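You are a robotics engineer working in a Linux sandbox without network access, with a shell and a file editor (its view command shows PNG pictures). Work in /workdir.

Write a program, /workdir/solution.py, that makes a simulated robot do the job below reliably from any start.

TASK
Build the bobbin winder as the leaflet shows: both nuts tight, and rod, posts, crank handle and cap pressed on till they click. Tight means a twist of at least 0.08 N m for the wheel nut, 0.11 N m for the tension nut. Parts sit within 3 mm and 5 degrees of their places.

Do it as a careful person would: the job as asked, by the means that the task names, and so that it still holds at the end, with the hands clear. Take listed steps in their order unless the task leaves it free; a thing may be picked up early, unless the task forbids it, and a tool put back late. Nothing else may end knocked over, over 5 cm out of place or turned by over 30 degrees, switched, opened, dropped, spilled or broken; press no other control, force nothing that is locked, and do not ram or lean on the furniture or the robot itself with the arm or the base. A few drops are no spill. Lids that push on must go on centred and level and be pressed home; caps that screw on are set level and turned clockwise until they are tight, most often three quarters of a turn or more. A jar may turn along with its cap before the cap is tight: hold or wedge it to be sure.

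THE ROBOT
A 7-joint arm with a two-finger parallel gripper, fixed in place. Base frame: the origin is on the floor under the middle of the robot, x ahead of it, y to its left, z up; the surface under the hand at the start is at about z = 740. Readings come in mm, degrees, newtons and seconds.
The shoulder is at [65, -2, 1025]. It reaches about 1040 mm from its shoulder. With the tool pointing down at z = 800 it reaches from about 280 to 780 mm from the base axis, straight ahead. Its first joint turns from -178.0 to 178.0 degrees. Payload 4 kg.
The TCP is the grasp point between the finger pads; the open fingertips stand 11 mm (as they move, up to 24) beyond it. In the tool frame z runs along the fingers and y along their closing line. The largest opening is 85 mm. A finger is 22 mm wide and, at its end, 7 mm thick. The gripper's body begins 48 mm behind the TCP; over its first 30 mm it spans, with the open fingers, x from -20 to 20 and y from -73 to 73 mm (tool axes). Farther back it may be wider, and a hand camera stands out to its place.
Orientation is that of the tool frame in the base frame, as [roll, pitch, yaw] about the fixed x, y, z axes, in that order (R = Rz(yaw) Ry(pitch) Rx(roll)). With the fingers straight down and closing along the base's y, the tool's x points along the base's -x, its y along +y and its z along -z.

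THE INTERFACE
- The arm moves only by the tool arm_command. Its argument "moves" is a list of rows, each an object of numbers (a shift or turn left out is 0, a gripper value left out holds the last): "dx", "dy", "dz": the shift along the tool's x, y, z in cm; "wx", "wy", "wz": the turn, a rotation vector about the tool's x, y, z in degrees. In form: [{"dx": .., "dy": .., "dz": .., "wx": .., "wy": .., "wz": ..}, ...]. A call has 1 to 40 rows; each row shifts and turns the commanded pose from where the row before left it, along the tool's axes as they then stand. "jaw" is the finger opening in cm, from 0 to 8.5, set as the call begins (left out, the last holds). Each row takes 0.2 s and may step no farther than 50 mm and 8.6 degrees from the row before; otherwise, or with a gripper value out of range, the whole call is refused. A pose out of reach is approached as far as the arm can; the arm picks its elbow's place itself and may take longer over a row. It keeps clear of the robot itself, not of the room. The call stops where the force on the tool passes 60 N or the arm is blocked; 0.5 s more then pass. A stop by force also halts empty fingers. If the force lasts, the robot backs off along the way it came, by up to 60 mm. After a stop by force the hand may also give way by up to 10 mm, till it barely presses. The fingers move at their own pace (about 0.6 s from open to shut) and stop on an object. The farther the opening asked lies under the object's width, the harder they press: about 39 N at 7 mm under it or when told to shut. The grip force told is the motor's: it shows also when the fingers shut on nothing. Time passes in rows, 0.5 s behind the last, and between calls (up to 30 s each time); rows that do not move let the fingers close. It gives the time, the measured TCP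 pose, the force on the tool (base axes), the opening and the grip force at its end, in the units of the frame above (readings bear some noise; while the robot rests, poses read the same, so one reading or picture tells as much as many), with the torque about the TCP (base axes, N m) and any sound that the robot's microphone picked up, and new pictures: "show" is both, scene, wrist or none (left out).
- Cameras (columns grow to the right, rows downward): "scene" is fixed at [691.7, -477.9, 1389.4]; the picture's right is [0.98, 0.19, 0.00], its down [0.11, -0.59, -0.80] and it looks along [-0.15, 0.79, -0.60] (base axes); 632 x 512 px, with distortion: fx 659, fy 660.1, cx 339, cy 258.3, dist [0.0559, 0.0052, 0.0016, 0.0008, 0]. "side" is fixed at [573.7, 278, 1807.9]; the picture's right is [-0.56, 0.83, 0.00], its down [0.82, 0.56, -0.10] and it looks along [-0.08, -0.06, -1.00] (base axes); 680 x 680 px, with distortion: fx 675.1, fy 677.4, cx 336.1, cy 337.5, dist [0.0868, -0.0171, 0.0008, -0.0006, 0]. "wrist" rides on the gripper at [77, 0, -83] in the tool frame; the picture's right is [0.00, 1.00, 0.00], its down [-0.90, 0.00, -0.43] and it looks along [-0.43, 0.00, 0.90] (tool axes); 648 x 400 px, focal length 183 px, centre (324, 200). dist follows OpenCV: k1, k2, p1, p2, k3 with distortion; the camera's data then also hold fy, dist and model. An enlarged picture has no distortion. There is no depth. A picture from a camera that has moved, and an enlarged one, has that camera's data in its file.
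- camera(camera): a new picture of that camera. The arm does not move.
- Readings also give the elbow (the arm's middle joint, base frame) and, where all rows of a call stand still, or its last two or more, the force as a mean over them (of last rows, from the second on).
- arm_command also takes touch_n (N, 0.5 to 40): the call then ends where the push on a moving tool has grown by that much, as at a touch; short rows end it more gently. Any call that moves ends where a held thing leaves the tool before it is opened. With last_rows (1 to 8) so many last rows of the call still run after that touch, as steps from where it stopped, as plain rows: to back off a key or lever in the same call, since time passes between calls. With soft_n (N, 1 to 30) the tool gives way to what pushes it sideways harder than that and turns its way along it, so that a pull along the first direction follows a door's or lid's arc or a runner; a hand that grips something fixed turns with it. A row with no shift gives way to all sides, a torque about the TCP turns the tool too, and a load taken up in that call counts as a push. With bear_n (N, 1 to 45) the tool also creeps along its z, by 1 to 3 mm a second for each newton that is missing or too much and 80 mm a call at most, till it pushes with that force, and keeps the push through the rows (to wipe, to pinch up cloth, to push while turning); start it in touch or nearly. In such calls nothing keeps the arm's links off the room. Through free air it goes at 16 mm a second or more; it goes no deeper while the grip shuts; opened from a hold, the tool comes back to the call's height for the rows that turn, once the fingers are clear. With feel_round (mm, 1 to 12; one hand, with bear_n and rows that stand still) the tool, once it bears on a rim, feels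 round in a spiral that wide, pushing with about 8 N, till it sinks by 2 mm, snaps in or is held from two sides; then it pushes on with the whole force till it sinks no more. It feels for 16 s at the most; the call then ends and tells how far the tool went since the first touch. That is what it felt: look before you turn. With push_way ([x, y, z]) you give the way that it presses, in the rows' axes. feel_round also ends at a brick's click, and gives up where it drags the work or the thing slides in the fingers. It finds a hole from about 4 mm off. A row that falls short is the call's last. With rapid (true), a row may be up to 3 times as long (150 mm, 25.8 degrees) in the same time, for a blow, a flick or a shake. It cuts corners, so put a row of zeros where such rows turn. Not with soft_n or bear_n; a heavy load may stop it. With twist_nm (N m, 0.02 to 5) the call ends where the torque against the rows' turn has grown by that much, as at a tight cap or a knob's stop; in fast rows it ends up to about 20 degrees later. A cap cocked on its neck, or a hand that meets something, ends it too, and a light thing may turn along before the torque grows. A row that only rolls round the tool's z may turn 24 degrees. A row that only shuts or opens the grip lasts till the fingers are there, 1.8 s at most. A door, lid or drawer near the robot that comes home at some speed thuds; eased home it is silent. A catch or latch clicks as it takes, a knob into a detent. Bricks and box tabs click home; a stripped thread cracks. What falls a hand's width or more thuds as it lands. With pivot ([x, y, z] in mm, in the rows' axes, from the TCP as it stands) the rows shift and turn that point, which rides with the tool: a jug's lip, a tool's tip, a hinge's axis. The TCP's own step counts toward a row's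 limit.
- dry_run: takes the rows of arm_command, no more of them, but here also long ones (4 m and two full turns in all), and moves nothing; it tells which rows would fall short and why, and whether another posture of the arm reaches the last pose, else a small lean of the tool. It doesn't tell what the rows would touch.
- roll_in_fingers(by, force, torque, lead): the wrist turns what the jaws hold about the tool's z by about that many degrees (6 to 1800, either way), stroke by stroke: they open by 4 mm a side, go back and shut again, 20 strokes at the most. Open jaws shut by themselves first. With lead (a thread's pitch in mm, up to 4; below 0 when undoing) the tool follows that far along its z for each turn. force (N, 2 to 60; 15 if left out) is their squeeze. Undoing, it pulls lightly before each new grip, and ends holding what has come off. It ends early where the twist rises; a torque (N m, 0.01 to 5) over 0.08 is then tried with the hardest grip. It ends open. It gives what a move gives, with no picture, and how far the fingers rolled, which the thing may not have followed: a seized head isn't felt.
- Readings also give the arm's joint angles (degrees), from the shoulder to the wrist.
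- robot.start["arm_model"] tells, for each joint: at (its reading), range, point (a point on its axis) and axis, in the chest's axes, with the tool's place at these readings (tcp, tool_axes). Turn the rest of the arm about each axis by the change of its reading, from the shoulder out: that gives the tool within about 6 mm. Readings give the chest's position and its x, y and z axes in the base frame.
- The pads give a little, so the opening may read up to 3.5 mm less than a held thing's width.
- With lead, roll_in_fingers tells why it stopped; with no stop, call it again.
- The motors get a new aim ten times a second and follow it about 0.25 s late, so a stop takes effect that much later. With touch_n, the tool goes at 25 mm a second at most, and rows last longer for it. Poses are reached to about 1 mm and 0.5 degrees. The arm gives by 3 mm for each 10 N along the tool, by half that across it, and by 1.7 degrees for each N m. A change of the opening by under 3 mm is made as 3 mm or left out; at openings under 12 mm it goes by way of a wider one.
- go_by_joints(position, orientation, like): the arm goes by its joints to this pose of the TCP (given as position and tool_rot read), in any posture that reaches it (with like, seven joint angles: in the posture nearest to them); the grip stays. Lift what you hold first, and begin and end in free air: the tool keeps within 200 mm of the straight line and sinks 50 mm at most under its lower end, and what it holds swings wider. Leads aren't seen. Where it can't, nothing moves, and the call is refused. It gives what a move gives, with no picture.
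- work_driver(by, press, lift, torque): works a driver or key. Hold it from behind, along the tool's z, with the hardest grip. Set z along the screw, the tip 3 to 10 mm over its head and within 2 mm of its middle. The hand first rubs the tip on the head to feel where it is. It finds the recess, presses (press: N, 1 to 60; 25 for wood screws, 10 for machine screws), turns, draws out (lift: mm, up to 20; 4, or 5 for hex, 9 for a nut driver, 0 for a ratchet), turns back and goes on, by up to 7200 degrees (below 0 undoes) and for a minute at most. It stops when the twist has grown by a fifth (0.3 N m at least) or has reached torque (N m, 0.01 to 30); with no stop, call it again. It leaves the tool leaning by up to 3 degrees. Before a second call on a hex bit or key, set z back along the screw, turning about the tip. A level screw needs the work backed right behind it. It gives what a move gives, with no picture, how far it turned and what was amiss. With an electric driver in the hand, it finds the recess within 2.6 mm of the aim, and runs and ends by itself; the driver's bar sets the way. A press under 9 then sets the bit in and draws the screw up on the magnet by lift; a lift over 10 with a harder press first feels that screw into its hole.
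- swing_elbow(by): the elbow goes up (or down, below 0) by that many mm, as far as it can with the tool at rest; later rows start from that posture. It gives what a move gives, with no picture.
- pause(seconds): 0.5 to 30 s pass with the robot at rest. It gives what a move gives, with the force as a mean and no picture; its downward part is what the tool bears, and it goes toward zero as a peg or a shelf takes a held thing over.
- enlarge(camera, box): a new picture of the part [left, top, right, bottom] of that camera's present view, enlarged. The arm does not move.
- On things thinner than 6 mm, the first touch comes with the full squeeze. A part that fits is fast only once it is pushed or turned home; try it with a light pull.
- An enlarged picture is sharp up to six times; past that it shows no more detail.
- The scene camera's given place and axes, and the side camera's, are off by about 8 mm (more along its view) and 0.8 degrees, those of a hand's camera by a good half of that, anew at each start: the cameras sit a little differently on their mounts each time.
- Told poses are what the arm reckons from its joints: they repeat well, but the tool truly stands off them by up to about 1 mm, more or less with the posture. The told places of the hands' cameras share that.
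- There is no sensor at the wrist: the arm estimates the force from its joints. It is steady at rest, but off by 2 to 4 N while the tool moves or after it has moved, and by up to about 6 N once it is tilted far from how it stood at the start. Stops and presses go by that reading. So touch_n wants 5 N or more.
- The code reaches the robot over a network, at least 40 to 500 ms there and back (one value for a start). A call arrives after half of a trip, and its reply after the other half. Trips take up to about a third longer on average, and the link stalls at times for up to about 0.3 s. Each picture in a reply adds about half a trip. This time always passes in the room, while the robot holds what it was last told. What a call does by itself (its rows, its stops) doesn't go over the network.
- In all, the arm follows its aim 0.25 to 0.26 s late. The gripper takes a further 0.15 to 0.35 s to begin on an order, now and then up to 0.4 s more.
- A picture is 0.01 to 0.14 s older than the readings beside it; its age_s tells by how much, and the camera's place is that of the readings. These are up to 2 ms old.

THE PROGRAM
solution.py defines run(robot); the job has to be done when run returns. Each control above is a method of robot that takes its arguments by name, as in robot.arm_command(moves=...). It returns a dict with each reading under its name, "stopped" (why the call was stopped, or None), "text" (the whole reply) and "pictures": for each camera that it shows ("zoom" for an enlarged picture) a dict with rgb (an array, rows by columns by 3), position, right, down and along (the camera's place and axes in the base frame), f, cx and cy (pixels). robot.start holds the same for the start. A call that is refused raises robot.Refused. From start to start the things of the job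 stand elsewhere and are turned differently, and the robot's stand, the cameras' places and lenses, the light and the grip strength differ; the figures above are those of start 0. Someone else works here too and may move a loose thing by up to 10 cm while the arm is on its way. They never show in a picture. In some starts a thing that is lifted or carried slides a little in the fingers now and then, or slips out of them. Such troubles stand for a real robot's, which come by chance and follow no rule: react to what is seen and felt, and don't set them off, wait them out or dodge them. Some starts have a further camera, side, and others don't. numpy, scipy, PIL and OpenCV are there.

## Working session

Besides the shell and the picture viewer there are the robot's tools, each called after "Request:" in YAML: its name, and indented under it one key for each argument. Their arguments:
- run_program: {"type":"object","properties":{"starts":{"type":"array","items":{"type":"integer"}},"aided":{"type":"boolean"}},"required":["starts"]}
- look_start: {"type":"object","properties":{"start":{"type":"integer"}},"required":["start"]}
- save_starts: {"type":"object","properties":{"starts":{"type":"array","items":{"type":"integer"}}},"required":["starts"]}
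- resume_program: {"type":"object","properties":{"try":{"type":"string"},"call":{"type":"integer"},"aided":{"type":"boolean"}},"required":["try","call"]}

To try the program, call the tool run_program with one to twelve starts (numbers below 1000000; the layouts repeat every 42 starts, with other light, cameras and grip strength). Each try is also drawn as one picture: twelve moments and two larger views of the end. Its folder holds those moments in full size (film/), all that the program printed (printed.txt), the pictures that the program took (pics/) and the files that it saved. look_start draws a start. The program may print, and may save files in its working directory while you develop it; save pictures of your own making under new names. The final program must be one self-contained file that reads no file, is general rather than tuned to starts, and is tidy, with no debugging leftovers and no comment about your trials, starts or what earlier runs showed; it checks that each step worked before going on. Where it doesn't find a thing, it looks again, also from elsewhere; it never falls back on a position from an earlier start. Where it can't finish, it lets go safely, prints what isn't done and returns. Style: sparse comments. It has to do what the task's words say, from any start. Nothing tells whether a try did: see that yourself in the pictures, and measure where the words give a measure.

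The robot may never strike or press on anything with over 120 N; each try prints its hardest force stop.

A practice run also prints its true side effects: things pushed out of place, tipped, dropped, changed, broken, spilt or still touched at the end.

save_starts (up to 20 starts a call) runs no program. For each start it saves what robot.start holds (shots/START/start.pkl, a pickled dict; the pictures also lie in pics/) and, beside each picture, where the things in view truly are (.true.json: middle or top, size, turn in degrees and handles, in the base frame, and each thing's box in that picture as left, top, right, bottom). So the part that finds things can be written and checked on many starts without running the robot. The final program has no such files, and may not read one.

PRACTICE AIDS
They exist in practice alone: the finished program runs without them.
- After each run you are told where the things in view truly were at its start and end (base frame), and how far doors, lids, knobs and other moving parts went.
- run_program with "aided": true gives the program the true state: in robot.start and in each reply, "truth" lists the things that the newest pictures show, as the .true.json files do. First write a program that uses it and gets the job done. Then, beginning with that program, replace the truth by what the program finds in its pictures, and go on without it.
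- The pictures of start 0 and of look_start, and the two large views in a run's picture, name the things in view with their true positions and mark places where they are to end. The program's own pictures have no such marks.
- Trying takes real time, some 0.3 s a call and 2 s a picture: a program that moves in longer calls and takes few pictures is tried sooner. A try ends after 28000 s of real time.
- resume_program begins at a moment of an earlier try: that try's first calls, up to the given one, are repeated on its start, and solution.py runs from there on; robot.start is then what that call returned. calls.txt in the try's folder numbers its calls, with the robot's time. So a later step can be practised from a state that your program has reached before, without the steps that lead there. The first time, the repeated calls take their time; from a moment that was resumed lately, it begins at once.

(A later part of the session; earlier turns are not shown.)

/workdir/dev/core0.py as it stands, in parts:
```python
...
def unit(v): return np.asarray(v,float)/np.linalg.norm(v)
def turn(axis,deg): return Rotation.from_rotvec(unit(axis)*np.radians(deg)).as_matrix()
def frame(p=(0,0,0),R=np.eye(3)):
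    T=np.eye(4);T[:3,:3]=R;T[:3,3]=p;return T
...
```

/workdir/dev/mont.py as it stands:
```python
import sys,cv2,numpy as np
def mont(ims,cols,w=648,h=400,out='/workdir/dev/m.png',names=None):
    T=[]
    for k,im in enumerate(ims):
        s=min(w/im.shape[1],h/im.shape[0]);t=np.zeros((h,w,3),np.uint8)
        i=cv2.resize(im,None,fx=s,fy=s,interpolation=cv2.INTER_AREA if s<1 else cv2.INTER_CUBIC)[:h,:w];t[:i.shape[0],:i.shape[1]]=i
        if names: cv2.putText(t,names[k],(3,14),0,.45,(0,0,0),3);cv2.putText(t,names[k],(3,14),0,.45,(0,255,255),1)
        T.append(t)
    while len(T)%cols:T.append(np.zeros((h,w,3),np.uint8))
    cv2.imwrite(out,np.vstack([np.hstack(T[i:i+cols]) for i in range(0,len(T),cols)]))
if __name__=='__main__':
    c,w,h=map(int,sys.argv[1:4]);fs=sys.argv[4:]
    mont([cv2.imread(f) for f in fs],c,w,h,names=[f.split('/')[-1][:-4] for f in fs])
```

```bash
cd /workdir && du -sh runs/006_start0 && df -h . | tail -1 && python3 - <<'EOF'
import pickle,sys
sys.path.insert(0,'dev')
from mont import mont
P=pickle.load(open('runs/006_start0/pics.pkl','rb'))
Q=[(i,p) for i,p in enumerate(P) if p['tag'] not in('base','board')]
mont([p['rgb'][:,124:524,::-1] for i,p in Q],10,200,200,names=[f"{i} {p['tag']}" for i,p in Q])
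EOF
```

```text
163M	runs/006_start0
/dev/vda        252G  1.7G   80G   2% /
```

View /workdir/dev/m.png

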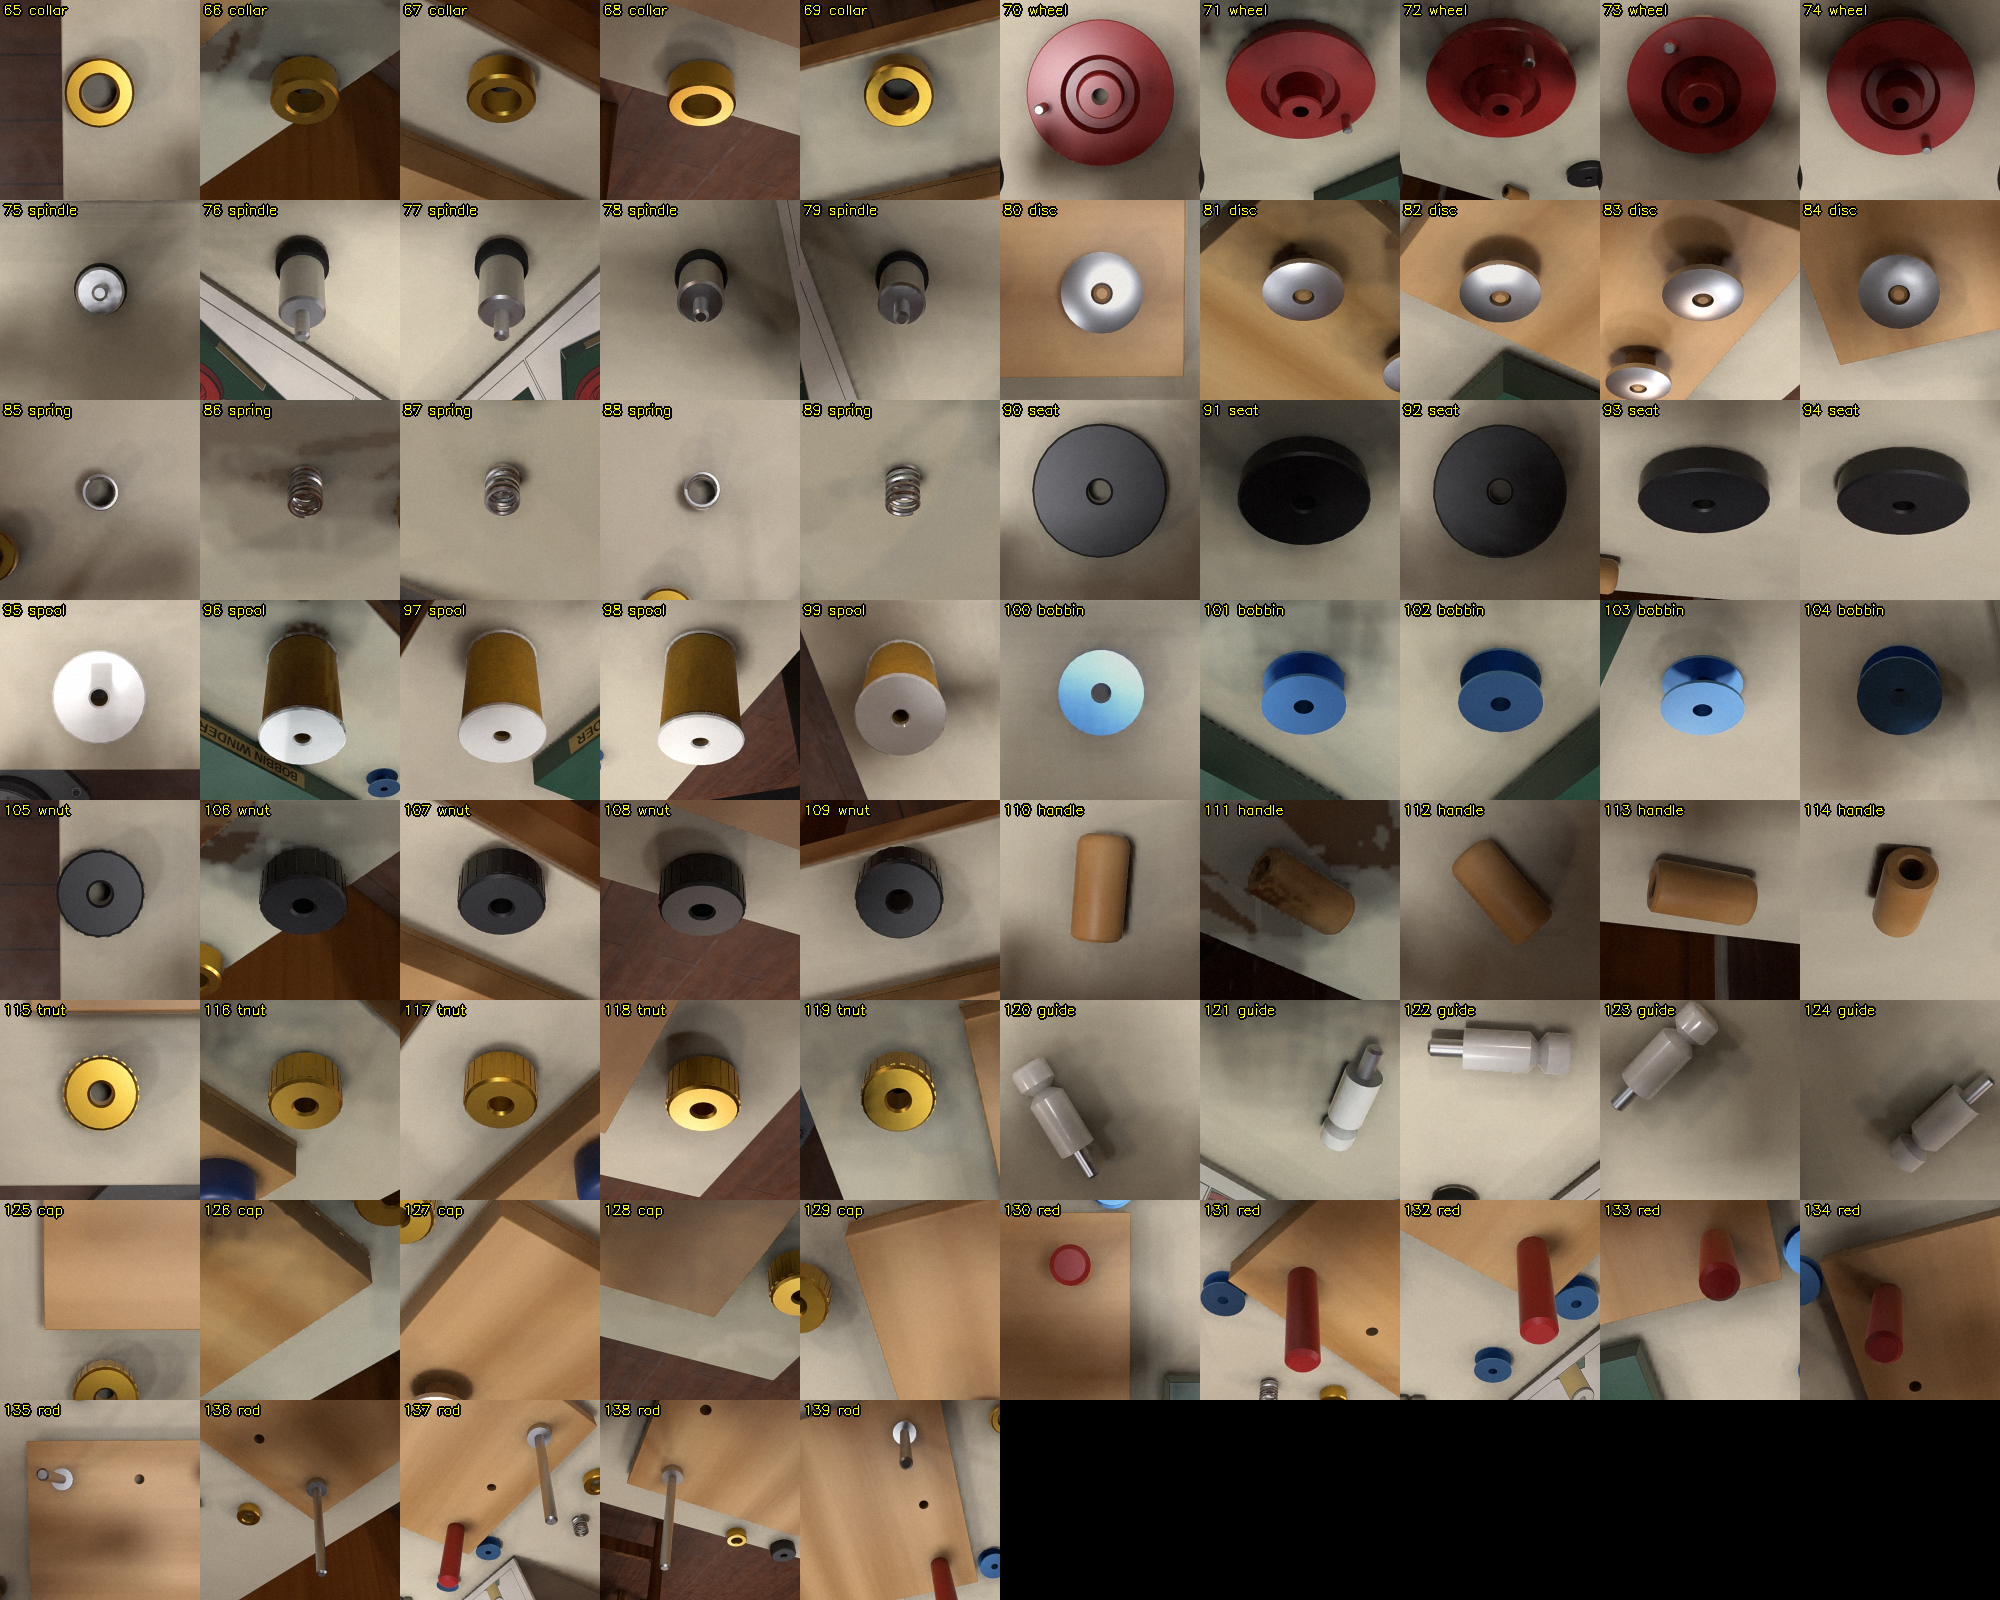

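```bash
cd /workdir && cat > dev/vis0.py <<'EOF'
from core0 import *
def inv(T): return frame(-T[:3,:3].T@T[:3,3],T[:3,:3].T)
def carry(T,P): return np.asarray(P)@T[:3,:3].T+T[:3,3]
def twist(x): return frame(x[:3],Rotation.from_rotvec(np.radians(x[3:6])).as_matrix())
class View:
    mount=np.eye(4)
    def __init__(s,p):
        R=np.column_stack([p['right'],p['down'],p['along']]);u,_,vt=np.linalg.svd(R)
        s.told=frame(p['position'],u@vt);s.f=p['f'];s.c=np.array([p['cx'],p['cy']])-.5;s.rgb=p['rgb'];s.p=p
        s.im=cv2.GaussianBlur(np.sqrt(p['rgb'].astype(np.float32)+12)*16,(0,0),.7)
    @property
    def pose(s): return s.told@View.mount
    def pix(s,C): return s.c+s.f*C[...,:2]/np.maximum(C[...,2:],1)
    def project(s,P): return s.pix(carry(inv(s.pose),P))
    def sample(s,uv,im=None):
        uv=uv.astype(np.float32);return cv2.remap(s.im if im is None else im,uv[...,0],uv[...,1],cv2.INTER_LINEAR,borderMode=cv2.BORDER_REPLICATE)
    def inside(s,uv,m=3): return (uv[...,0]>m)&(uv[...,1]>m)&(uv[...,0]<s.im.shape[1]-1-m)&(uv[...,1]<s.im.shape[0]-1-m)
    def search(s,uv,n,reach):
        k=np.arange(-int(reach)-2,int(reach)+3);t=n[:,::-1]*[1,-1]
        S=sum(s.sample(uv[:,None]+k[None,:,None]*n[:,None]+a*t[:,None]) for a in(-1.5,0,1.5))/3
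        g=np.linalg.norm(S[:,2:]-S[:,:-2],axis=2)/2
        m=g[:,1:-1];pk=(m>=g[:,:-2])&(m>g[:,2:]);kk=k[2:-2]
        sc=pk*m/(m+8)*np.exp(-.5*(kk/reach*1.3)**2);i=sc.argmax(1);r=np.arange(len(i))
        a,b,c=g[r,i],g[r,i+1],g[r,i+2]
        return kk[i]+.5*(a-c)/np.minimum(a-2*b+c,-1e-6),pk[r,i]*b*b/(b*b+36)
def circle(c,r,n=48):
    a=np.arange(n)*2*np.pi/n;return np.array(c)+r*np.c_[np.cos(a),np.sin(a),0*a],np.c_[-np.sin(a),np.cos(a),0*a]
def seg(a,b,step=4):
    a,b=np.array(a,float),np.array(b,float);n=max(2,int(np.linalg.norm(b-a)/step));t=(np.arange(n)+.5)/n
    return a+t[:,None]*(b-a),np.tile(unit(b-a),(n,1))
def cat(L): return np.vstack([l[0] for l in L]),np.vstack([l[1] for l in L])
def rect(a,b,z,n=60):
    c=np.array([[-a,-b,z],[a,-b,z],[a,b,z],[-a,b,z]],float);t=(np.arange(n)+.5)[:,None]/n
    return cat([(c[i]+t*(c[(i+1)%4]-c[i]),np.tile(unit(c[(i+1)%4]-c[i]),(n,1))) for i in range(4)])
def fit(model,x,views,reaches,sig=None):
    # model(x,view)-> camera-frame points, tangents
    x=np.array(x,float);x0=x.copy();sig=np.full(len(x),20.) if sig is None else np.array(sig,float)
    for reach in reaches:
        J,E,W=[],[],[]
        for v in views:
            C,T=model(x,v);uv=v.pix(C);t=v.pix(C+.1*T)-uv;t/=np.linalg.norm(t,axis=1)[:,None]+1e-9;n=t[:,::-1]*[1,-1]
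            ok=v.inside(uv)&(C[:,1]/C[:,2]<.17)
            if ok.sum()<3: continue
            e,w=v.search(uv[ok],n[ok],reach)
            J.append(np.stack([((v.pix(model(x+.01*d,v)[0][ok])-uv[ok])*n[ok]).sum(1)/.01 for d in np.eye(len(x))],1));E.append(e);W.append(w)
        J,E,W=np.vstack(J),np.hstack(E),np.hstack(W);d=np.zeros(len(x))
        for k in range(6):
            r=E-J@d;w=W/(1+(r/(reach*(.6 if k<2 else .25)))**2)**2
            d=np.linalg.solve((J.T*w)@J+np.diag(1/sig**2),(J.T*w)@E+(x0-x)/sig**2)
        x+=d
    return x,np.sqrt((w*r*r).sum()/w.sum()),w.mean()
def draw(v,C,gain=1.5):
    im=np.clip(v.rgb[:,:,::-1]*float(gain),0,255).astype(np.uint8).copy()
    for u in v.pix(C):
        if v.inside(u,0): im[int(round(u[1])),int(round(u[0]))]=(0,255,0) if gain!=1.51 else (255,0,255)
    return im
EOF
cat > dev/cal0.py <<'EOF'
from vis0 import *
from mont import mont
P=pickle.load(open('/workdir/runs/006_start0/pics.pkl','rb'))
V=[View(p) for p in P];B=[v for v in V if v.p['tag']=='base']
def cam(x,v,Pt,T):
    M=inv(v.told@twist(x[:6]))@T;return carry(M,Pt[0]),Pt[1]@M[:3,:3].T
def m1(x,v): return cam(x,v,rect(150,70,0),frame(x[6:9],turn(Z,x[9])))
x,r,w=fit(m1,[0]*6+[506,265,760,-44.5],B[::6],[25,15,8,4,2,2]);print(x,r,w)
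def m2(x,v): return cam(x,v,cat([rect(x[10],x[11],0)]+[circle([*x[12+3*i:14+3*i],0],x[14+3*i]) for i in range(3)]),frame(x[6:9],turn(Z,x[9])))
x,r,w=fit(m2,[*x,150,70,-108,36,4.5,-122,-42,3.5,-4,-26,5.5],B,[8,4,2,2]);print(x,r,w)
View.mount=twist(x[:6]);TB=frame(x[6:9],turn(Z,x[9]));pickle.dump((View.mount,TB),open('/workdir/dev/cal0.pkl','wb'))
for k in range(0,len(B),6):
    def m3(y,v): return cam(x,v,cat([rect(x[10],x[11],0)]+[circle([*x[12+3*i:14+3*i],0],x[14+3*i]) for i in range(3)]),frame(y[:3])@TB@twist([0,0,0,*y[3:]]))
    print(fit(m3,np.zeros(6),B[k:k+6],[4,2,2]),fit(m3,np.zeros(6),B[k:k+1],[4,2,2])[0],B[k].p['q'])
mont([draw(v,m2(x,v)[0]) for v in B[6:12]],3)
EOF
cd dev && time python3 cal0.py
```

```text
[  0.75   2.03  11.26  -0.23  -0.34   0.15 505.05 265.33 761.91 -44.51] 0.15403282302007704 0.7594447637944222
[   0.63    1.93   13.88   -0.17   -0.28    0.02  505.09  265.32  762.25  -44.35  148.21   69.15 -106.82   35.59    4.25 -120.7   -41.54    3.25   -4.03  -25.78    5.2 ] 0.2314551947365685 0.5411398474503479
(array([ 0.21, -0.05,  0.16, -0.02,  0.07, -0.03]), np.float64(0.18724841774640277), np.float64(0.659340690096102)) [ 0.23  0.12  0.09 -0.07 -0.   -0.02] [31.4, 33.9, 1.3, 81.6, -0.8, 64.5, 15.2]
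(array([-0.14,  0.15, -0.02, -0.05,  0.07,  0.03]), np.float64(0.1960055497039396), np.float64(0.6665570192768022)) [-0.3   0.24  0.16  0.25 -0.04  0.08] [30.8, 35.8, 0.5, 84.0, -0.5, 60.2, -30.1]
(array([-0.  , -0.04, -0.1 ,  0.03,  0.1 , -0.02]), np.float64(0.21024494670278684), np.float64(0.6106853078730218)) [ 0.11 -0.16 -0.12  0.21  0.21 -0.06] [29.2, 35.8, -2.4, 84.2, 1.9, 60.0, 58.0]
(array([ 0.06,  0.13, -0.11, -0.09, -0.02,  0.01]), np.float64(0.20903398763213937), np.float64(0.5655717805234433)) [ 0.11 -0.21 -0.43  0.48  0.14  0.01] [29.7, 35.9, -1.6, 84.0, 1.2, 60.1, 103.5]
(array([ 0.03, -0.01, -0.02, -0.01,  0.09,  0.01]), np.float64(0.21230573896084448), np.float64(0.5705909658934369)) [ 0.01  0.02 -0.17 -0.04  0.08  0.03] [28.9, 34.5, -2.8, 82.5, 1.7, 62.9, 137.7]
(array([ 0.16,  0.02,  0.01, -0.28,  0.05,  0.03]), np.float64(0.17296759769307413), np.float64(0.7219590869410994)) [ 0.08  0.01 -0.29 -0.01 -0.09  0.01] [31.6, 35.7, 2.0, 84.1, -1.5, 60.2, -74.2]
(array([ 0.02, -0.07, -0.03,  0.1 ,  0.06, -0.02]), np.float64(0.19608553784914942), np.float64(0.6464270827820046)) [ 0.02 -0.03 -0.14 -0.04 -0.03 -0.05] [30.3, 34.4, -0.5, 82.5, 0.3, 63.0, -130.8]
(array([-0.18,  0.1 , -0.01,  0.02, -0.12, -0.04]), np.float64(0.2208171623955853), np.float64(0.5829409272565864)) [-0.47  0.4  -0.13 -0.05 -0.39 -0.11] [20.9, 20.7, -2.0, 122.2, -32.6, 16.3, 52.2]
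(array([-0.24,  0.12, -0.38, -0.19,  0.06,  0.01]), np.float64(0.16881035462940758), np.float64(0.7506724213161823)) [-1.16  0.32 -0.59  0.53 -0.02  0.04] [17.1, 45.5, 1.6, 74.3, -19.4, 71.3, -52.6]
(array([ 0.13, -0.28, -0.37, -0.11,  0.02, -0.  ]), np.float64(0.17156083696541274), np.float64(0.7162667767972207)) [ 0.07 -0.27 -0.63  0.03  0.13 -0.01] [47.6, 37.6, 0.7, 90.7, 24.4, 55.1, 73.2]
real	0m2.381s
user	0m2.372s
sys	0m0.599s
```

```bash
cd /workdir && cat > dev/cal1.py <<'EOF'
from vis0 import *
from mont import mont
P=pickle.load(open('/workdir/runs/006_start0/pics.pkl','rb'))
V=[View(p) for p in P];B=[v for v in V if v.p['tag']=='base']
def cam(x,v,Pt,T,e):
    M=inv(v.told@twist(x[:6]))@T;C=carry(M,Pt[0]);r2=(C[:,:2]**2).sum(1)/C[:,2]**2
    C[:,:2]=C[:,:2]*(1+e[0]/100+e[1]/100*r2)[:,None]+C[:,2:]*np.array(e[2:4])/183
    return C,Pt[1]@M[:3,:3].T
def shape(x): return cat([rect(150,x[10],0)]+[circle([*x[11+3*i:13+3*i],0],x[13+3*i]) for i in range(3)])
x0=[.75,2.03,11.26,-.23,-.34,.15,505.05,265.33,761.9,-44.5,70,-108,36,4.3,-122,-42,3.3,-4,-26,5.3]
for free in ([0,0,0,0],[1,0,0,0],[1,1,0,0],[1,1,1,1]):
    def m2(x,v): return cam(x,v,shape(x),frame(x[6:9],turn(Z,x[9])),x[20:]*free)
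    x,r,w=fit(m2,x0+[0]*4,B,[12,8,8,4,4,2,2,2]);print(x,r,w)
    if not any(free):
        View.mount=twist(x[:6]);TB=frame(x[6:9],turn(Z,x[9]));pickle.dump((View.mount,TB),open('/workdir/dev/cal0.pkl','wb'));xx=x
x=xx
for k in range(0,len(B),6):
    def m3(y,v): return cam(x,v,shape(x),frame(y[:3])@TB@twist([0,0,0,*y[3:6]]),[y[6],0,0,0])
    print(*fit(m3,np.zeros(7),B[k:k+6],[4,2,2]))
EOF
cd dev && time python3 cal1.py
```

```text
[   0.59    1.85   10.95   -0.29   -0.25   -0.12  505.07  265.31  762.28  -44.21   70.02 -108.15   36.01    4.32 -122.15  -42.06    3.26   -4.09  -26.1     5.26    0.      0.      0.      0.  ] 0.25418741287110147 0.5016374981716344
[   0.55    2.02   11.27   -0.25   -0.24   -0.14  505.07  265.3   762.36  -44.2    70.01 -108.13   36.      4.32 -122.14  -42.07    3.26   -4.09  -26.09    5.26   -0.17    0.      0.      0.  ] 0.2535619320779691 0.5029786353890316
[   0.54    1.91   12.06   -0.28   -0.24   -0.12  505.08  265.3   762.37  -44.2    69.95 -108.06   35.96    4.33 -122.11  -42.04    3.27   -4.09  -26.06    5.26   -0.36   -0.32    0.      0.  ] 0.24972325957178973 0.5089889919077395
[   0.67    1.8    12.16   -0.13   -0.23   -0.06  505.07  265.31  762.39  -44.26   70.   -108.12   35.98    4.34 -122.16  -42.05    3.3    -4.09  -26.09    5.26   -0.47   -0.09    0.18   -0.58] 0.24361747401406889 0.5213067760474718
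[ 0.25 -0.02  0.08 -0.11  0.12 -0.03 -0.05] 0.18269894617582863 0.6680764104421146
[-0.32  0.15 -0.36 -0.03  0.11  0.05  0.27] 0.20219786385828162 0.6533399667839377
[ 0.04 -0.73 -1.37  0.12  0.19 -0.06  0.8 ] 0.1989685986950154 0.6335539451487265
[ 0.16  0.11 -0.28 -0.16 -0.11  0.02  0.14] 0.2091500467243585 0.5627074521270929
[-0.66  0.11  1.35  0.11 -0.13 -0.01 -0.75] 0.21497752825261116 0.5743707982796739
[ 4.45 -4.4  12.66 -0.14  1.59  0.06 -6.31] 0.15612088063958876 0.765259230879391
[-0.12 -0.74  1.36  0.22  0.16  0.01 -0.71] 0.20168688581982336 0.6422947952374679
[-0.17  0.09  1.03 -0.12 -0.15 -0.04 -0.38] 0.2243026761084196 0.5784288091516573
[-0.71  0.56 -0.87 -0.09  0.02  0.    0.55] 0.16873645810484522 0.7520623451441802
[-0.02 -0.08  0.   -0.17 -0.11 -0.01 -0.06] 0.1733587927649456 0.713516824138118
real	0m11.476s
user	0m14.602s
sys	0m0.383s
```

```bash
cd /workdir && cat > dev/meas.py <<'EOF'
from vis0 import *
from mont import mont
from scipy.optimize import minimize
from scipy.ndimage import maximum_filter
def strength(v,Pw,Tw,d=1.):
    uv=v.project(Pw);t=v.project(Pw+.1*Tw)-uv;t/=np.linalg.norm(t,axis=-1,keepdims=True)+1e-9;n=t[...,::-1]*[1,-1]
    sh=uv.shape[:-1];uv=uv.reshape(-1,sh[-1],2);n=n.reshape(uv.shape)
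    g=np.vstack([np.linalg.norm(v.sample(uv[i:i+20000]+d*n[i:i+20000])-v.sample(uv[i:i+20000]-d*n[i:i+20000]),axis=-1) for i in range(0,len(uv),20000)])/2
    return (g/(g+10)*v.inside(uv)).reshape(sh)
def rzmap(views,T,rmax,z0,z1,offs=None,st=.1):
    r=np.arange(1,rmax,st);z=np.arange(z0,z1,st*2);c,t=circle([0,0,0],1,48)
    Pl=r[None,:,None,None]*c+z[:,None,None,None]*Z
    return r,z,np.mean([strength(v,carry(T,Pl)+(0 if offs is None else offs[k]),t@T[:3,:3].T).mean(-1) for k,v in enumerate(views)],0)
def peaks(r,z,M,n=10):
    I=np.argwhere(M==maximum_filter(M,(7,5)));I=sorted(I,key=lambda i:-M[tuple(i)])[:n]
    return ' '.join(f'({r[j]:.1f},{z[i]:.1f}|{M[i,j]:.2f})' for i,j in I)
def centre(views,c,r,rng=3):
    g=np.mgrid[-rng:rng:.3,-rng:rng:.3,-3:3:.5].reshape(3,-1).T;best=None
    for rr in np.arange(r-.6,r+.61,.3):
        cc,t=circle(c,rr,32);S=np.mean([strength(v,cc+g[:,None],t,1.5).mean(-1) for v in views],0)
        if best is None or S.max()>best[0]: best=(S.max(),c+g[S.argmax()],rr)
    def m(x,v):
        a,b=circle(x[:3],x[3]);M=inv(v.pose);return carry(M,a),b@M[:3,:3].T
    x=fit(m,[*best[1],best[2]],views,[3,2])[0]
    offs=[]
    for v in views:
        R=v.pose[:3,:2]
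        y=fit(lambda y,v:m([*(x[:3]+R@y),x[3]],v),[0,0],[v],[2,2])[0];offs.append(R@y)
    return x,offs
if __name__=='__main__':
    P=pickle.load(open('/workdir/runs/006_start0/pics.pkl','rb'))
    View.mount,TB=pickle.load(open('/workdir/dev/cal0.pkl','rb'))
    for n,c,r,z0,z1,rm in (('collar',(261,555,750),9.9,740,12,12),('wheel',(676,40,766),5.9,740,32,52),('spindle',(672,332,776),9,740,51,13),('disc',(291,330,767),12.5,756,16,14),('spring',(480,605,755),7,740,18,9),('seat',(815,108,749),21.5,740,11,24),('spool',(465,104,798),19.7,740,60,22),('bobbin',(401,223,751),12.5,740,13,14),('wnut',(221,514,753),12.3,740,15,15),('tnut',(167,379,753),10,740,15,13)):
        V=[View(p) for p in P if p['tag']==n];x,offs=centre(V,np.array(c,float),r)
        print(n,x,'off',np.linalg.norm(offs,axis=1));print('   ',peaks(*rzmap(V,frame([x[0],x[1],z0]),rm,-1,z1,offs,.2 if n=='wheel' else .1),14 if n=='wheel' else 9))
    for n,c,r in (('axle',(92,8,46),2.2),('sp',(30,8,28),3.5),('b1',(-50,46,11),2),('b2',(-8,50,11),2),('tens',(-62,-42,48),2.2)):
        cw=carry(TB,c);V=[View(p) for p in P if p['tag']=='base' and p['f']>600];V=[v for v in V if v.inside(v.project(cw),20)][:12]
        x,offs=centre(V,cw,r,2);print(n,len(V),carry(inv(TB),x[:3]),x[3]);print('   ',peaks(*rzmap(V,frame([x[0],x[1],TB[2,3]]),10,-1,c[2]+3,offs),9))
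EOF
cd dev && time python3 meas.py; python3 - <<'EOF'
import pickle
from mont import mont
import numpy as np
P=pickle.load(open('../runs/006_start0/pics.pkl','rb'))
I=[55,57,49,51,71,81,76,122,136]
mont([np.clip(P[i]['rgb'][:,:,::-1]*1.5,0,255).astype('uint8') for i in I],3,names=[str(i) for i in I])
EOF
```

```text
collar [260.   555.24 750.59   9.81] off [0.35 0.15 0.2  0.01 0.14]
    (6.1,10.6|0.76) (9.7,10.6|0.75) (10.5,9.8|0.70) (5.4,9.8|0.60) (10.5,1.4|0.44) (5.2,1.6|0.37) (6.3,7.2|0.37) (10.5,4.8|0.37) (3.4,3.6|0.34)
wheel [675.93  40.85 766.43   5.25] off [0.13 0.29 0.09 0.19 0.11]
    (5.2,26.6|0.73) (50.0,11.4|0.69) (27.0,12.2|0.62) (49.2,12.6|0.61) (14.2,25.4|0.54) (13.2,26.6|0.51) (24.0,7.0|0.50) (17.0,6.6|0.48) (1.6,12.2|0.37) (14.4,17.8|0.36) (1.0,30.6|0.35) (4.8,6.2|0.35) (1.0,21.8|0.34) (1.6,29.8|0.33)
spindle [671.91 332.5  775.64   9.03] off [0.04 0.13 0.24 0.03 0.07]
    (1.8,48.6|0.69) (8.0,36.6|0.59) (2.8,47.6|0.58) (9.0,35.6|0.56) (11.3,4.2|0.52) (9.3,12.2|0.51) (2.9,45.8|0.45) (2.9,44.6|0.43) (11.3,1.6|0.42)
disc [290.6  329.53 767.88  12.52] off [0.64 0.07 0.04 0.06 0.07]
    (3.3,13.4|0.83) (2.6,12.6|0.70) (12.5,11.8|0.67) (1.6,13.4|0.66) (1.7,15.0|0.45) (12.6,10.0|0.43) (1.7,11.8|0.39) (2.7,0.4|0.35) (1.7,9.4|0.35)
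spring [479.53 605.01 755.62   6.47] off [0.01 0.12 0.13 0.14 0.03]
    (5.6,16.6|0.66) (5.5,14.2|0.62) (6.5,15.4|0.62) (5.6,13.0|0.61) (6.6,13.0|0.59) (6.6,14.2|0.59) (5.5,11.2|0.59) (5.8,7.2|0.58) (5.8,8.2|0.57)
seat [815.1  108.65 748.97  21.93] off [0.11 0.29 0.06 0.32 0.08]
    (22.0,9.2|0.70) (21.2,9.8|0.62) (3.7,9.2|0.62) (4.4,10.0|0.56) (4.4,8.4|0.47) (3.7,10.4|0.45) (22.9,1.8|0.44) (21.4,8.4|0.40) (22.2,1.8|0.40)
spool [464.22 104.91 797.58  20.13] off [0.32 0.09 0.59 0.14 0.31]
    (3.6,57.6|0.84) (20.0,57.6|0.62) (4.5,58.6|0.57) (19.3,58.4|0.54) (2.0,56.0|0.45) (2.0,59.2|0.44) (19.7,55.8|0.42) (1.3,59.6|0.42) (1.0,59.8|0.42)
bobbin [400.26 223.22 751.3   12.76] off [0.2  0.08 0.25 0.03 0.1 ]
    (3.0,11.4|0.75) (12.7,11.4|0.68) (12.8,1.6|0.43) (1.3,9.6|0.32) (1.6,9.8|0.32) (1.5,12.8|0.30) (2.5,-1.0|0.28) (13.6,4.2|0.25) (3.2,-0.2|0.25)
wnut [220.59 514.15 753.63  12.22] off [0.34 0.27 0.02 0.02 0.07]
    (3.3,12.8|0.66) (4.1,13.6|0.66) (13.0,12.8|0.62) (12.3,13.6|0.61) (13.4,2.0|0.44) (4.1,12.2|0.42) (12.8,14.4|0.41) (3.4,14.4|0.40) (13.4,8.6|0.39)
tnut [166.44 379.   753.62  10.22] off [0.14 0.31 0.22 0.02 0.02]
    (4.1,13.6|0.78) (10.2,13.6|0.74) (3.4,12.8|0.72) (11.0,12.8|0.71) (3.4,14.4|0.44) (11.2,1.8|0.43) (11.2,7.0|0.38) (10.8,8.8|0.37) (11.5,8.0|0.37)Traceback (most recent call last):
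  File "/workdir/dev/meas.py", line 38, in <module>
    x,offs=centre(V,cw,r,2);print(n,len(V),carry(inv(TB),x[:3]),x[3]);print('   ',peaks(*rzmap(V,frame([x[0],x[1],TB[2,3]]),10,-1,c[2]+3,offs),9))
           ~~~~~~^^^^^^^^^^
  File "/workdir/dev/meas.py", line 28, in centre
    y=fit(lambda y,v:m([*(x[:3]+R@y),x[3]],v),[0,0],[v],[2,2])[0];offs.append(R@y)
      ~~~^^^^^^^^^^^^^^^^^^^^^^^^^^^^^^^^^^^^^^^^^^^^^^^^^^^^^
  File "/workdir/dev/vis0.py", line 46, in fit
    J,E,W=np.vstack(J),np.hstack(E),np.hstack(W);d=np.zeros(len(x))
          ~~~~~~~~~^^^
    return _nx.concatenate(arrs, 0, dtype=dtype, casting=casting)
           ~~~~~~~~~~~~~~~^^^^^^^^^^^^^^^^^^^^^^^^^^^^^^^^^^^^^^^
ValueError: need at least one array to concatenate

real	0m12.271s
user	0m11.193s
sys	0m1.819s
```

View /workdir/dev/m.png

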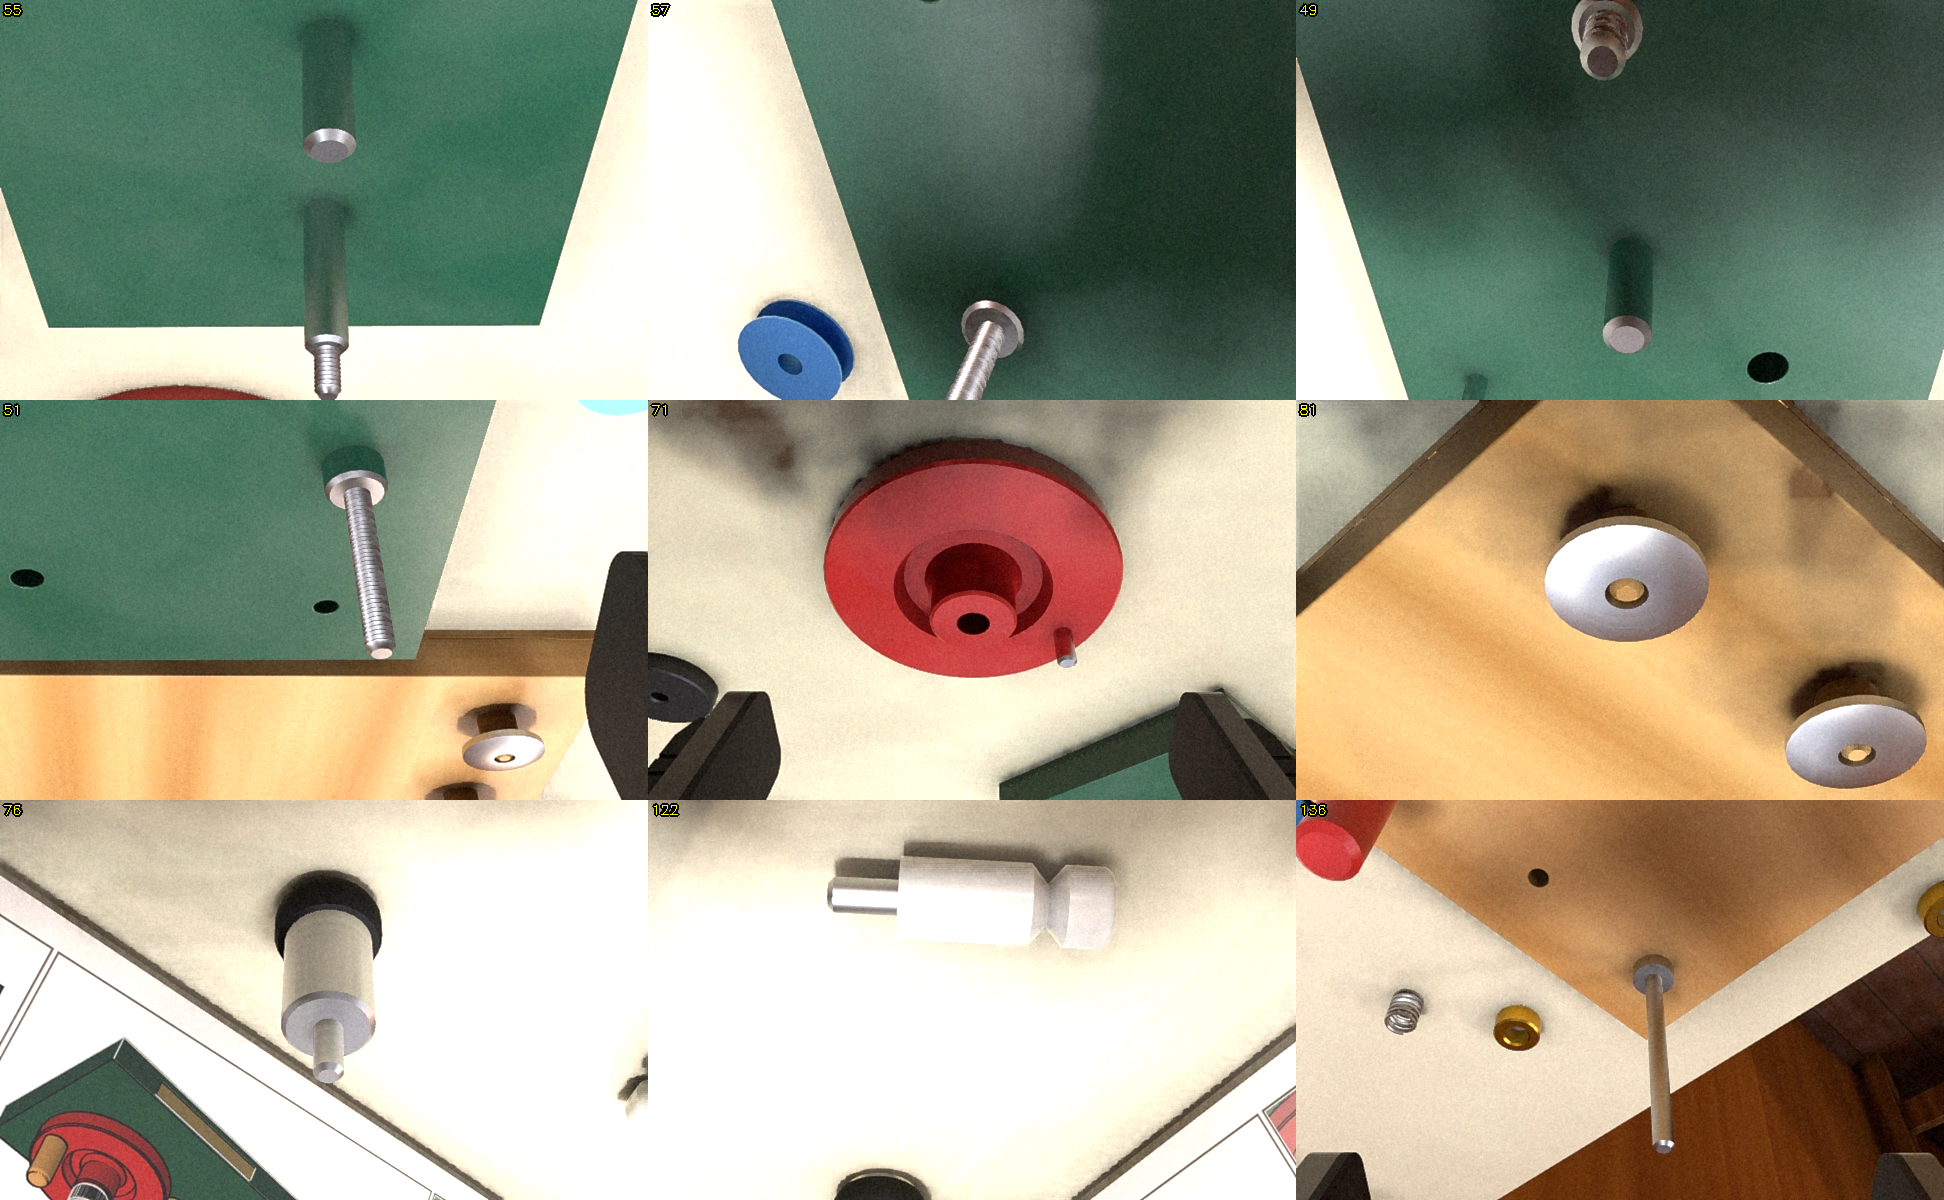

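```bash
cd /workdir/dev && cat > meas2.py <<'EOF'
from meas import *
P=pickle.load(open('/workdir/runs/006_start0/pics.pkl','rb'))
View.mount,TB=pickle.load(open('/workdir/dev/cal0.pkl','rb'))
AV=[View(p) for p in P]
def vis(v,c): 
    C=carry(inv(v.pose),c);return v.inside(v.project(c),15) and C[1]/C[2]<.14
def tri(obs):
    A=np.zeros((3,3));b=np.zeros(3)
    for i,u in obs:
        v=AV[i];d=unit(v.pose[:3,:3]@[*((np.array(u)-v.c)/v.f),1]);M=np.eye(3)-np.outer(d,d);A+=M;b+=M@v.pose[:3,3]
    return np.linalg.solve(A,b)
def hit(i,u,z):
    v=AV[i];d=v.pose[:3,:3]@[*((np.array(u)-v.c)/v.f),1];return v.pose[:3,3]+d*(z-v.pose[2,3])/d[2]
if __name__=='__main__':
  for n,c,r in (('axle',(92,8,48),2.2),('sp',(30,8,28),3.5),('b1',(-50,46,11),2),('b2',(-8,50,11),2),('tens',(-62,-42,48),2.2)):
    cw=carry(TB,c);V=[v for v in AV[:60] if v.f>450 and vis(v,cw)][:12]
    print(n,'nominal',peaks(*rzmap(V,frame([cw[0],cw[1],TB[2,3]]),9,-1,c[2]+5),9))
    x,offs=centre(V,cw,r,2);print(n,len(V),carry(inv(TB),x[:3]),x[3]);print('   ',peaks(*rzmap(V,frame([x[0],x[1],TB[2,3]]),9,-1,c[2]+5,offs),9))
  f=lambda i,x,y:(i,((x%200)*2+124,(y%200)*2))
  red=tri([f(130,1070,1265),f(131,1302,1360),f(132,1539,1330),f(133,1719,1281)]);print(red)
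  rod=tri([f(135,42,1474),f(136,321,1573),f(137,552,1520),f(138,665,1566),f(139,906,1464)]);print(rod)
  pin=tri([f(70,1041,109),f(71,1348,130),f(72,1529,63),f(73,1669,48),f(74,1926,150)]);print(pin,np.linalg.norm(pin[:2]-[675.93,40.85]))
  for n,c,r,V,z0 in (('red',red,6,AV[130:135],756),('rod',rod,2.2,AV[135:140],756),('pin',pin,2.5,AV[70:75],740)):
    V=[v for v in V if vis(v,c)]
    x,offs=centre(V,c,r,2);print(n,x);print('   ',peaks(*rzmap(V,frame([x[0],x[1],z0]),10,-1,c[2]-z0+5,offs),9))
  print('guide',[hit(122,(u-648,v-800),747.3) for u,v in((828,893),(898,897),(1034,903),(1050,904),(1066,905),(1116,907))])
  print('handle',hit(110,f(110,1104,834)[1],748),hit(110,f(110,1096,942)[1],748))
  mont([v.rgb[:,:,::-1] for v in AV[60:65]+AV[128:129]],3)
EOF
python3 meas2.py
```

```text
axle nominal (2.1,49.0|0.63) (2.9,38.0|0.49) (4.1,38.2|0.48) (5.0,36.8|0.46) (3.2,46.6|0.44) (4.5,35.2|0.42) (1.4,39.2|0.41) (1.1,40.0|0.40) (1.6,33.2|0.40)
axle 5 [92.07  8.18 48.96] 2.064894477642318
    (2.1,49.0|0.69) (4.0,37.8|0.53) (3.0,38.2|0.51) (5.0,36.8|0.49) (3.1,46.8|0.47) (4.5,35.2|0.45) (1.5,39.4|0.41) (1.7,38.6|0.40) (3.6,33.4|0.40)
sp nominal (5.0,28.4|0.55) (3.5,30.4|0.50) (3.9,31.6|0.43) (1.2,20.8|0.37) (1.3,15.8|0.35) (5.2,1.2|0.30) (2.8,23.8|0.30) (2.3,18.8|0.29) (3.4,22.8|0.28)
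sp 12 [30.36  8.01 29.89] 3.5043625087761905
    (5.0,28.2|0.63) (3.5,29.8|0.62) (1.4,20.0|0.39) (1.2,15.6|0.34) (5.0,-0.0|0.31) (2.0,18.4|0.30) (2.7,17.4|0.28) (1.1,9.0|0.28) (5.1,11.8|0.28)
b1 nominal (1.8,12.4|0.67) (2.8,11.2|0.57) (3.0,1.2|0.43) (3.0,5.4|0.39) (2.9,6.8|0.39) (1.1,8.2|0.38) (1.8,7.4|0.36) (1.7,4.8|0.33) (1.0,5.8|0.30)
b1 12 [-50.09  46.08  12.32] 1.8158566730135666
    (1.8,12.4|0.71) (2.8,11.0|0.61) (2.9,0.6|0.45) (2.9,5.2|0.41) (2.9,6.8|0.40) (1.8,7.2|0.38) (1.0,8.0|0.38) (1.8,4.6|0.33) (1.0,5.8|0.30)
b2 nominal (1.9,12.4|0.61) (2.8,11.2|0.59) (2.8,0.4|0.37) (1.3,7.0|0.37) (1.0,9.6|0.33) (5.7,3.8|0.17) (6.3,2.6|0.16) (5.7,2.0|0.15) (5.1,13.6|0.15)
b2 11 [-8.11 50.04 12.32] 1.8439461480262411
    (1.8,12.4|0.65) (2.8,11.2|0.64) (2.7,-0.0|0.39) (1.2,7.2|0.39) (1.4,9.4|0.34) (1.2,3.2|0.27) (2.0,2.4|0.24) (5.0,13.8|0.15) (7.8,-0.6|0.13)
tens nominal (6.0,8.2|0.53) (2.0,47.2|0.53) (3.0,45.6|0.46) (6.9,6.4|0.46) (3.0,8.8|0.43) (6.4,5.4|0.42) (3.1,38.6|0.40) (3.1,11.4|0.39) (3.2,14.2|0.39)
tens 8 [-62.1  -42.17  46.92] 2.0061952114233605
    (2.0,47.0|0.66) (6.0,7.8|0.55) (3.0,45.4|0.50) (7.0,6.4|0.48) (3.1,8.6|0.44) (3.2,38.8|0.43) (3.1,40.6|0.42) (6.2,5.0|0.42) (3.1,11.2|0.41)
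[454.27 494.05 812.51]
[372.43 575.87 839.65]
[642.93  61.89 764.97] 39.13489528283486
red [454.56 493.96 814.28   5.98]
    (8.0,56.2|0.67) (6.0,58.4|0.51) (8.1,0.8|0.38) (7.8,42.8|0.31) (8.1,39.8|0.31) (8.2,48.0|0.30) (7.8,44.6|0.30) (8.2,46.4|0.30) (8.3,37.4|0.29)
rod [372.54 575.83 840.34   2.21]
    (3.2,83.2|0.71) (2.2,84.4|0.69) (8.1,6.4|0.64) (3.1,6.0|0.54) (3.5,9.8|0.49) (3.3,79.2|0.49) (1.6,81.2|0.44) (3.6,16.2|0.43) (3.5,18.8|0.42)
pin [642.96  61.87 766.54   2.52]
    (2.5,26.4|0.67) (3.6,25.4|0.61) (3.6,12.6|0.46) (1.4,21.8|0.43) (2.7,20.8|0.42) (3.9,15.6|0.42) (3.9,17.8|0.40) (1.0,14.8|0.38) (2.7,8.6|0.35)
guide [array([578.14, 347.11, 747.3 ]), array([581.07, 358.58, 747.3 ]), array([586.45, 381.12, 747.3 ]), array([587.15, 383.78, 747.3 ]), array([587.85, 386.44, 747.3 ]), array([589.8 , 394.81, 747.3 ])]
handle [855.45  39.64 748.  ] [830.26  17.74 748.  ]
```

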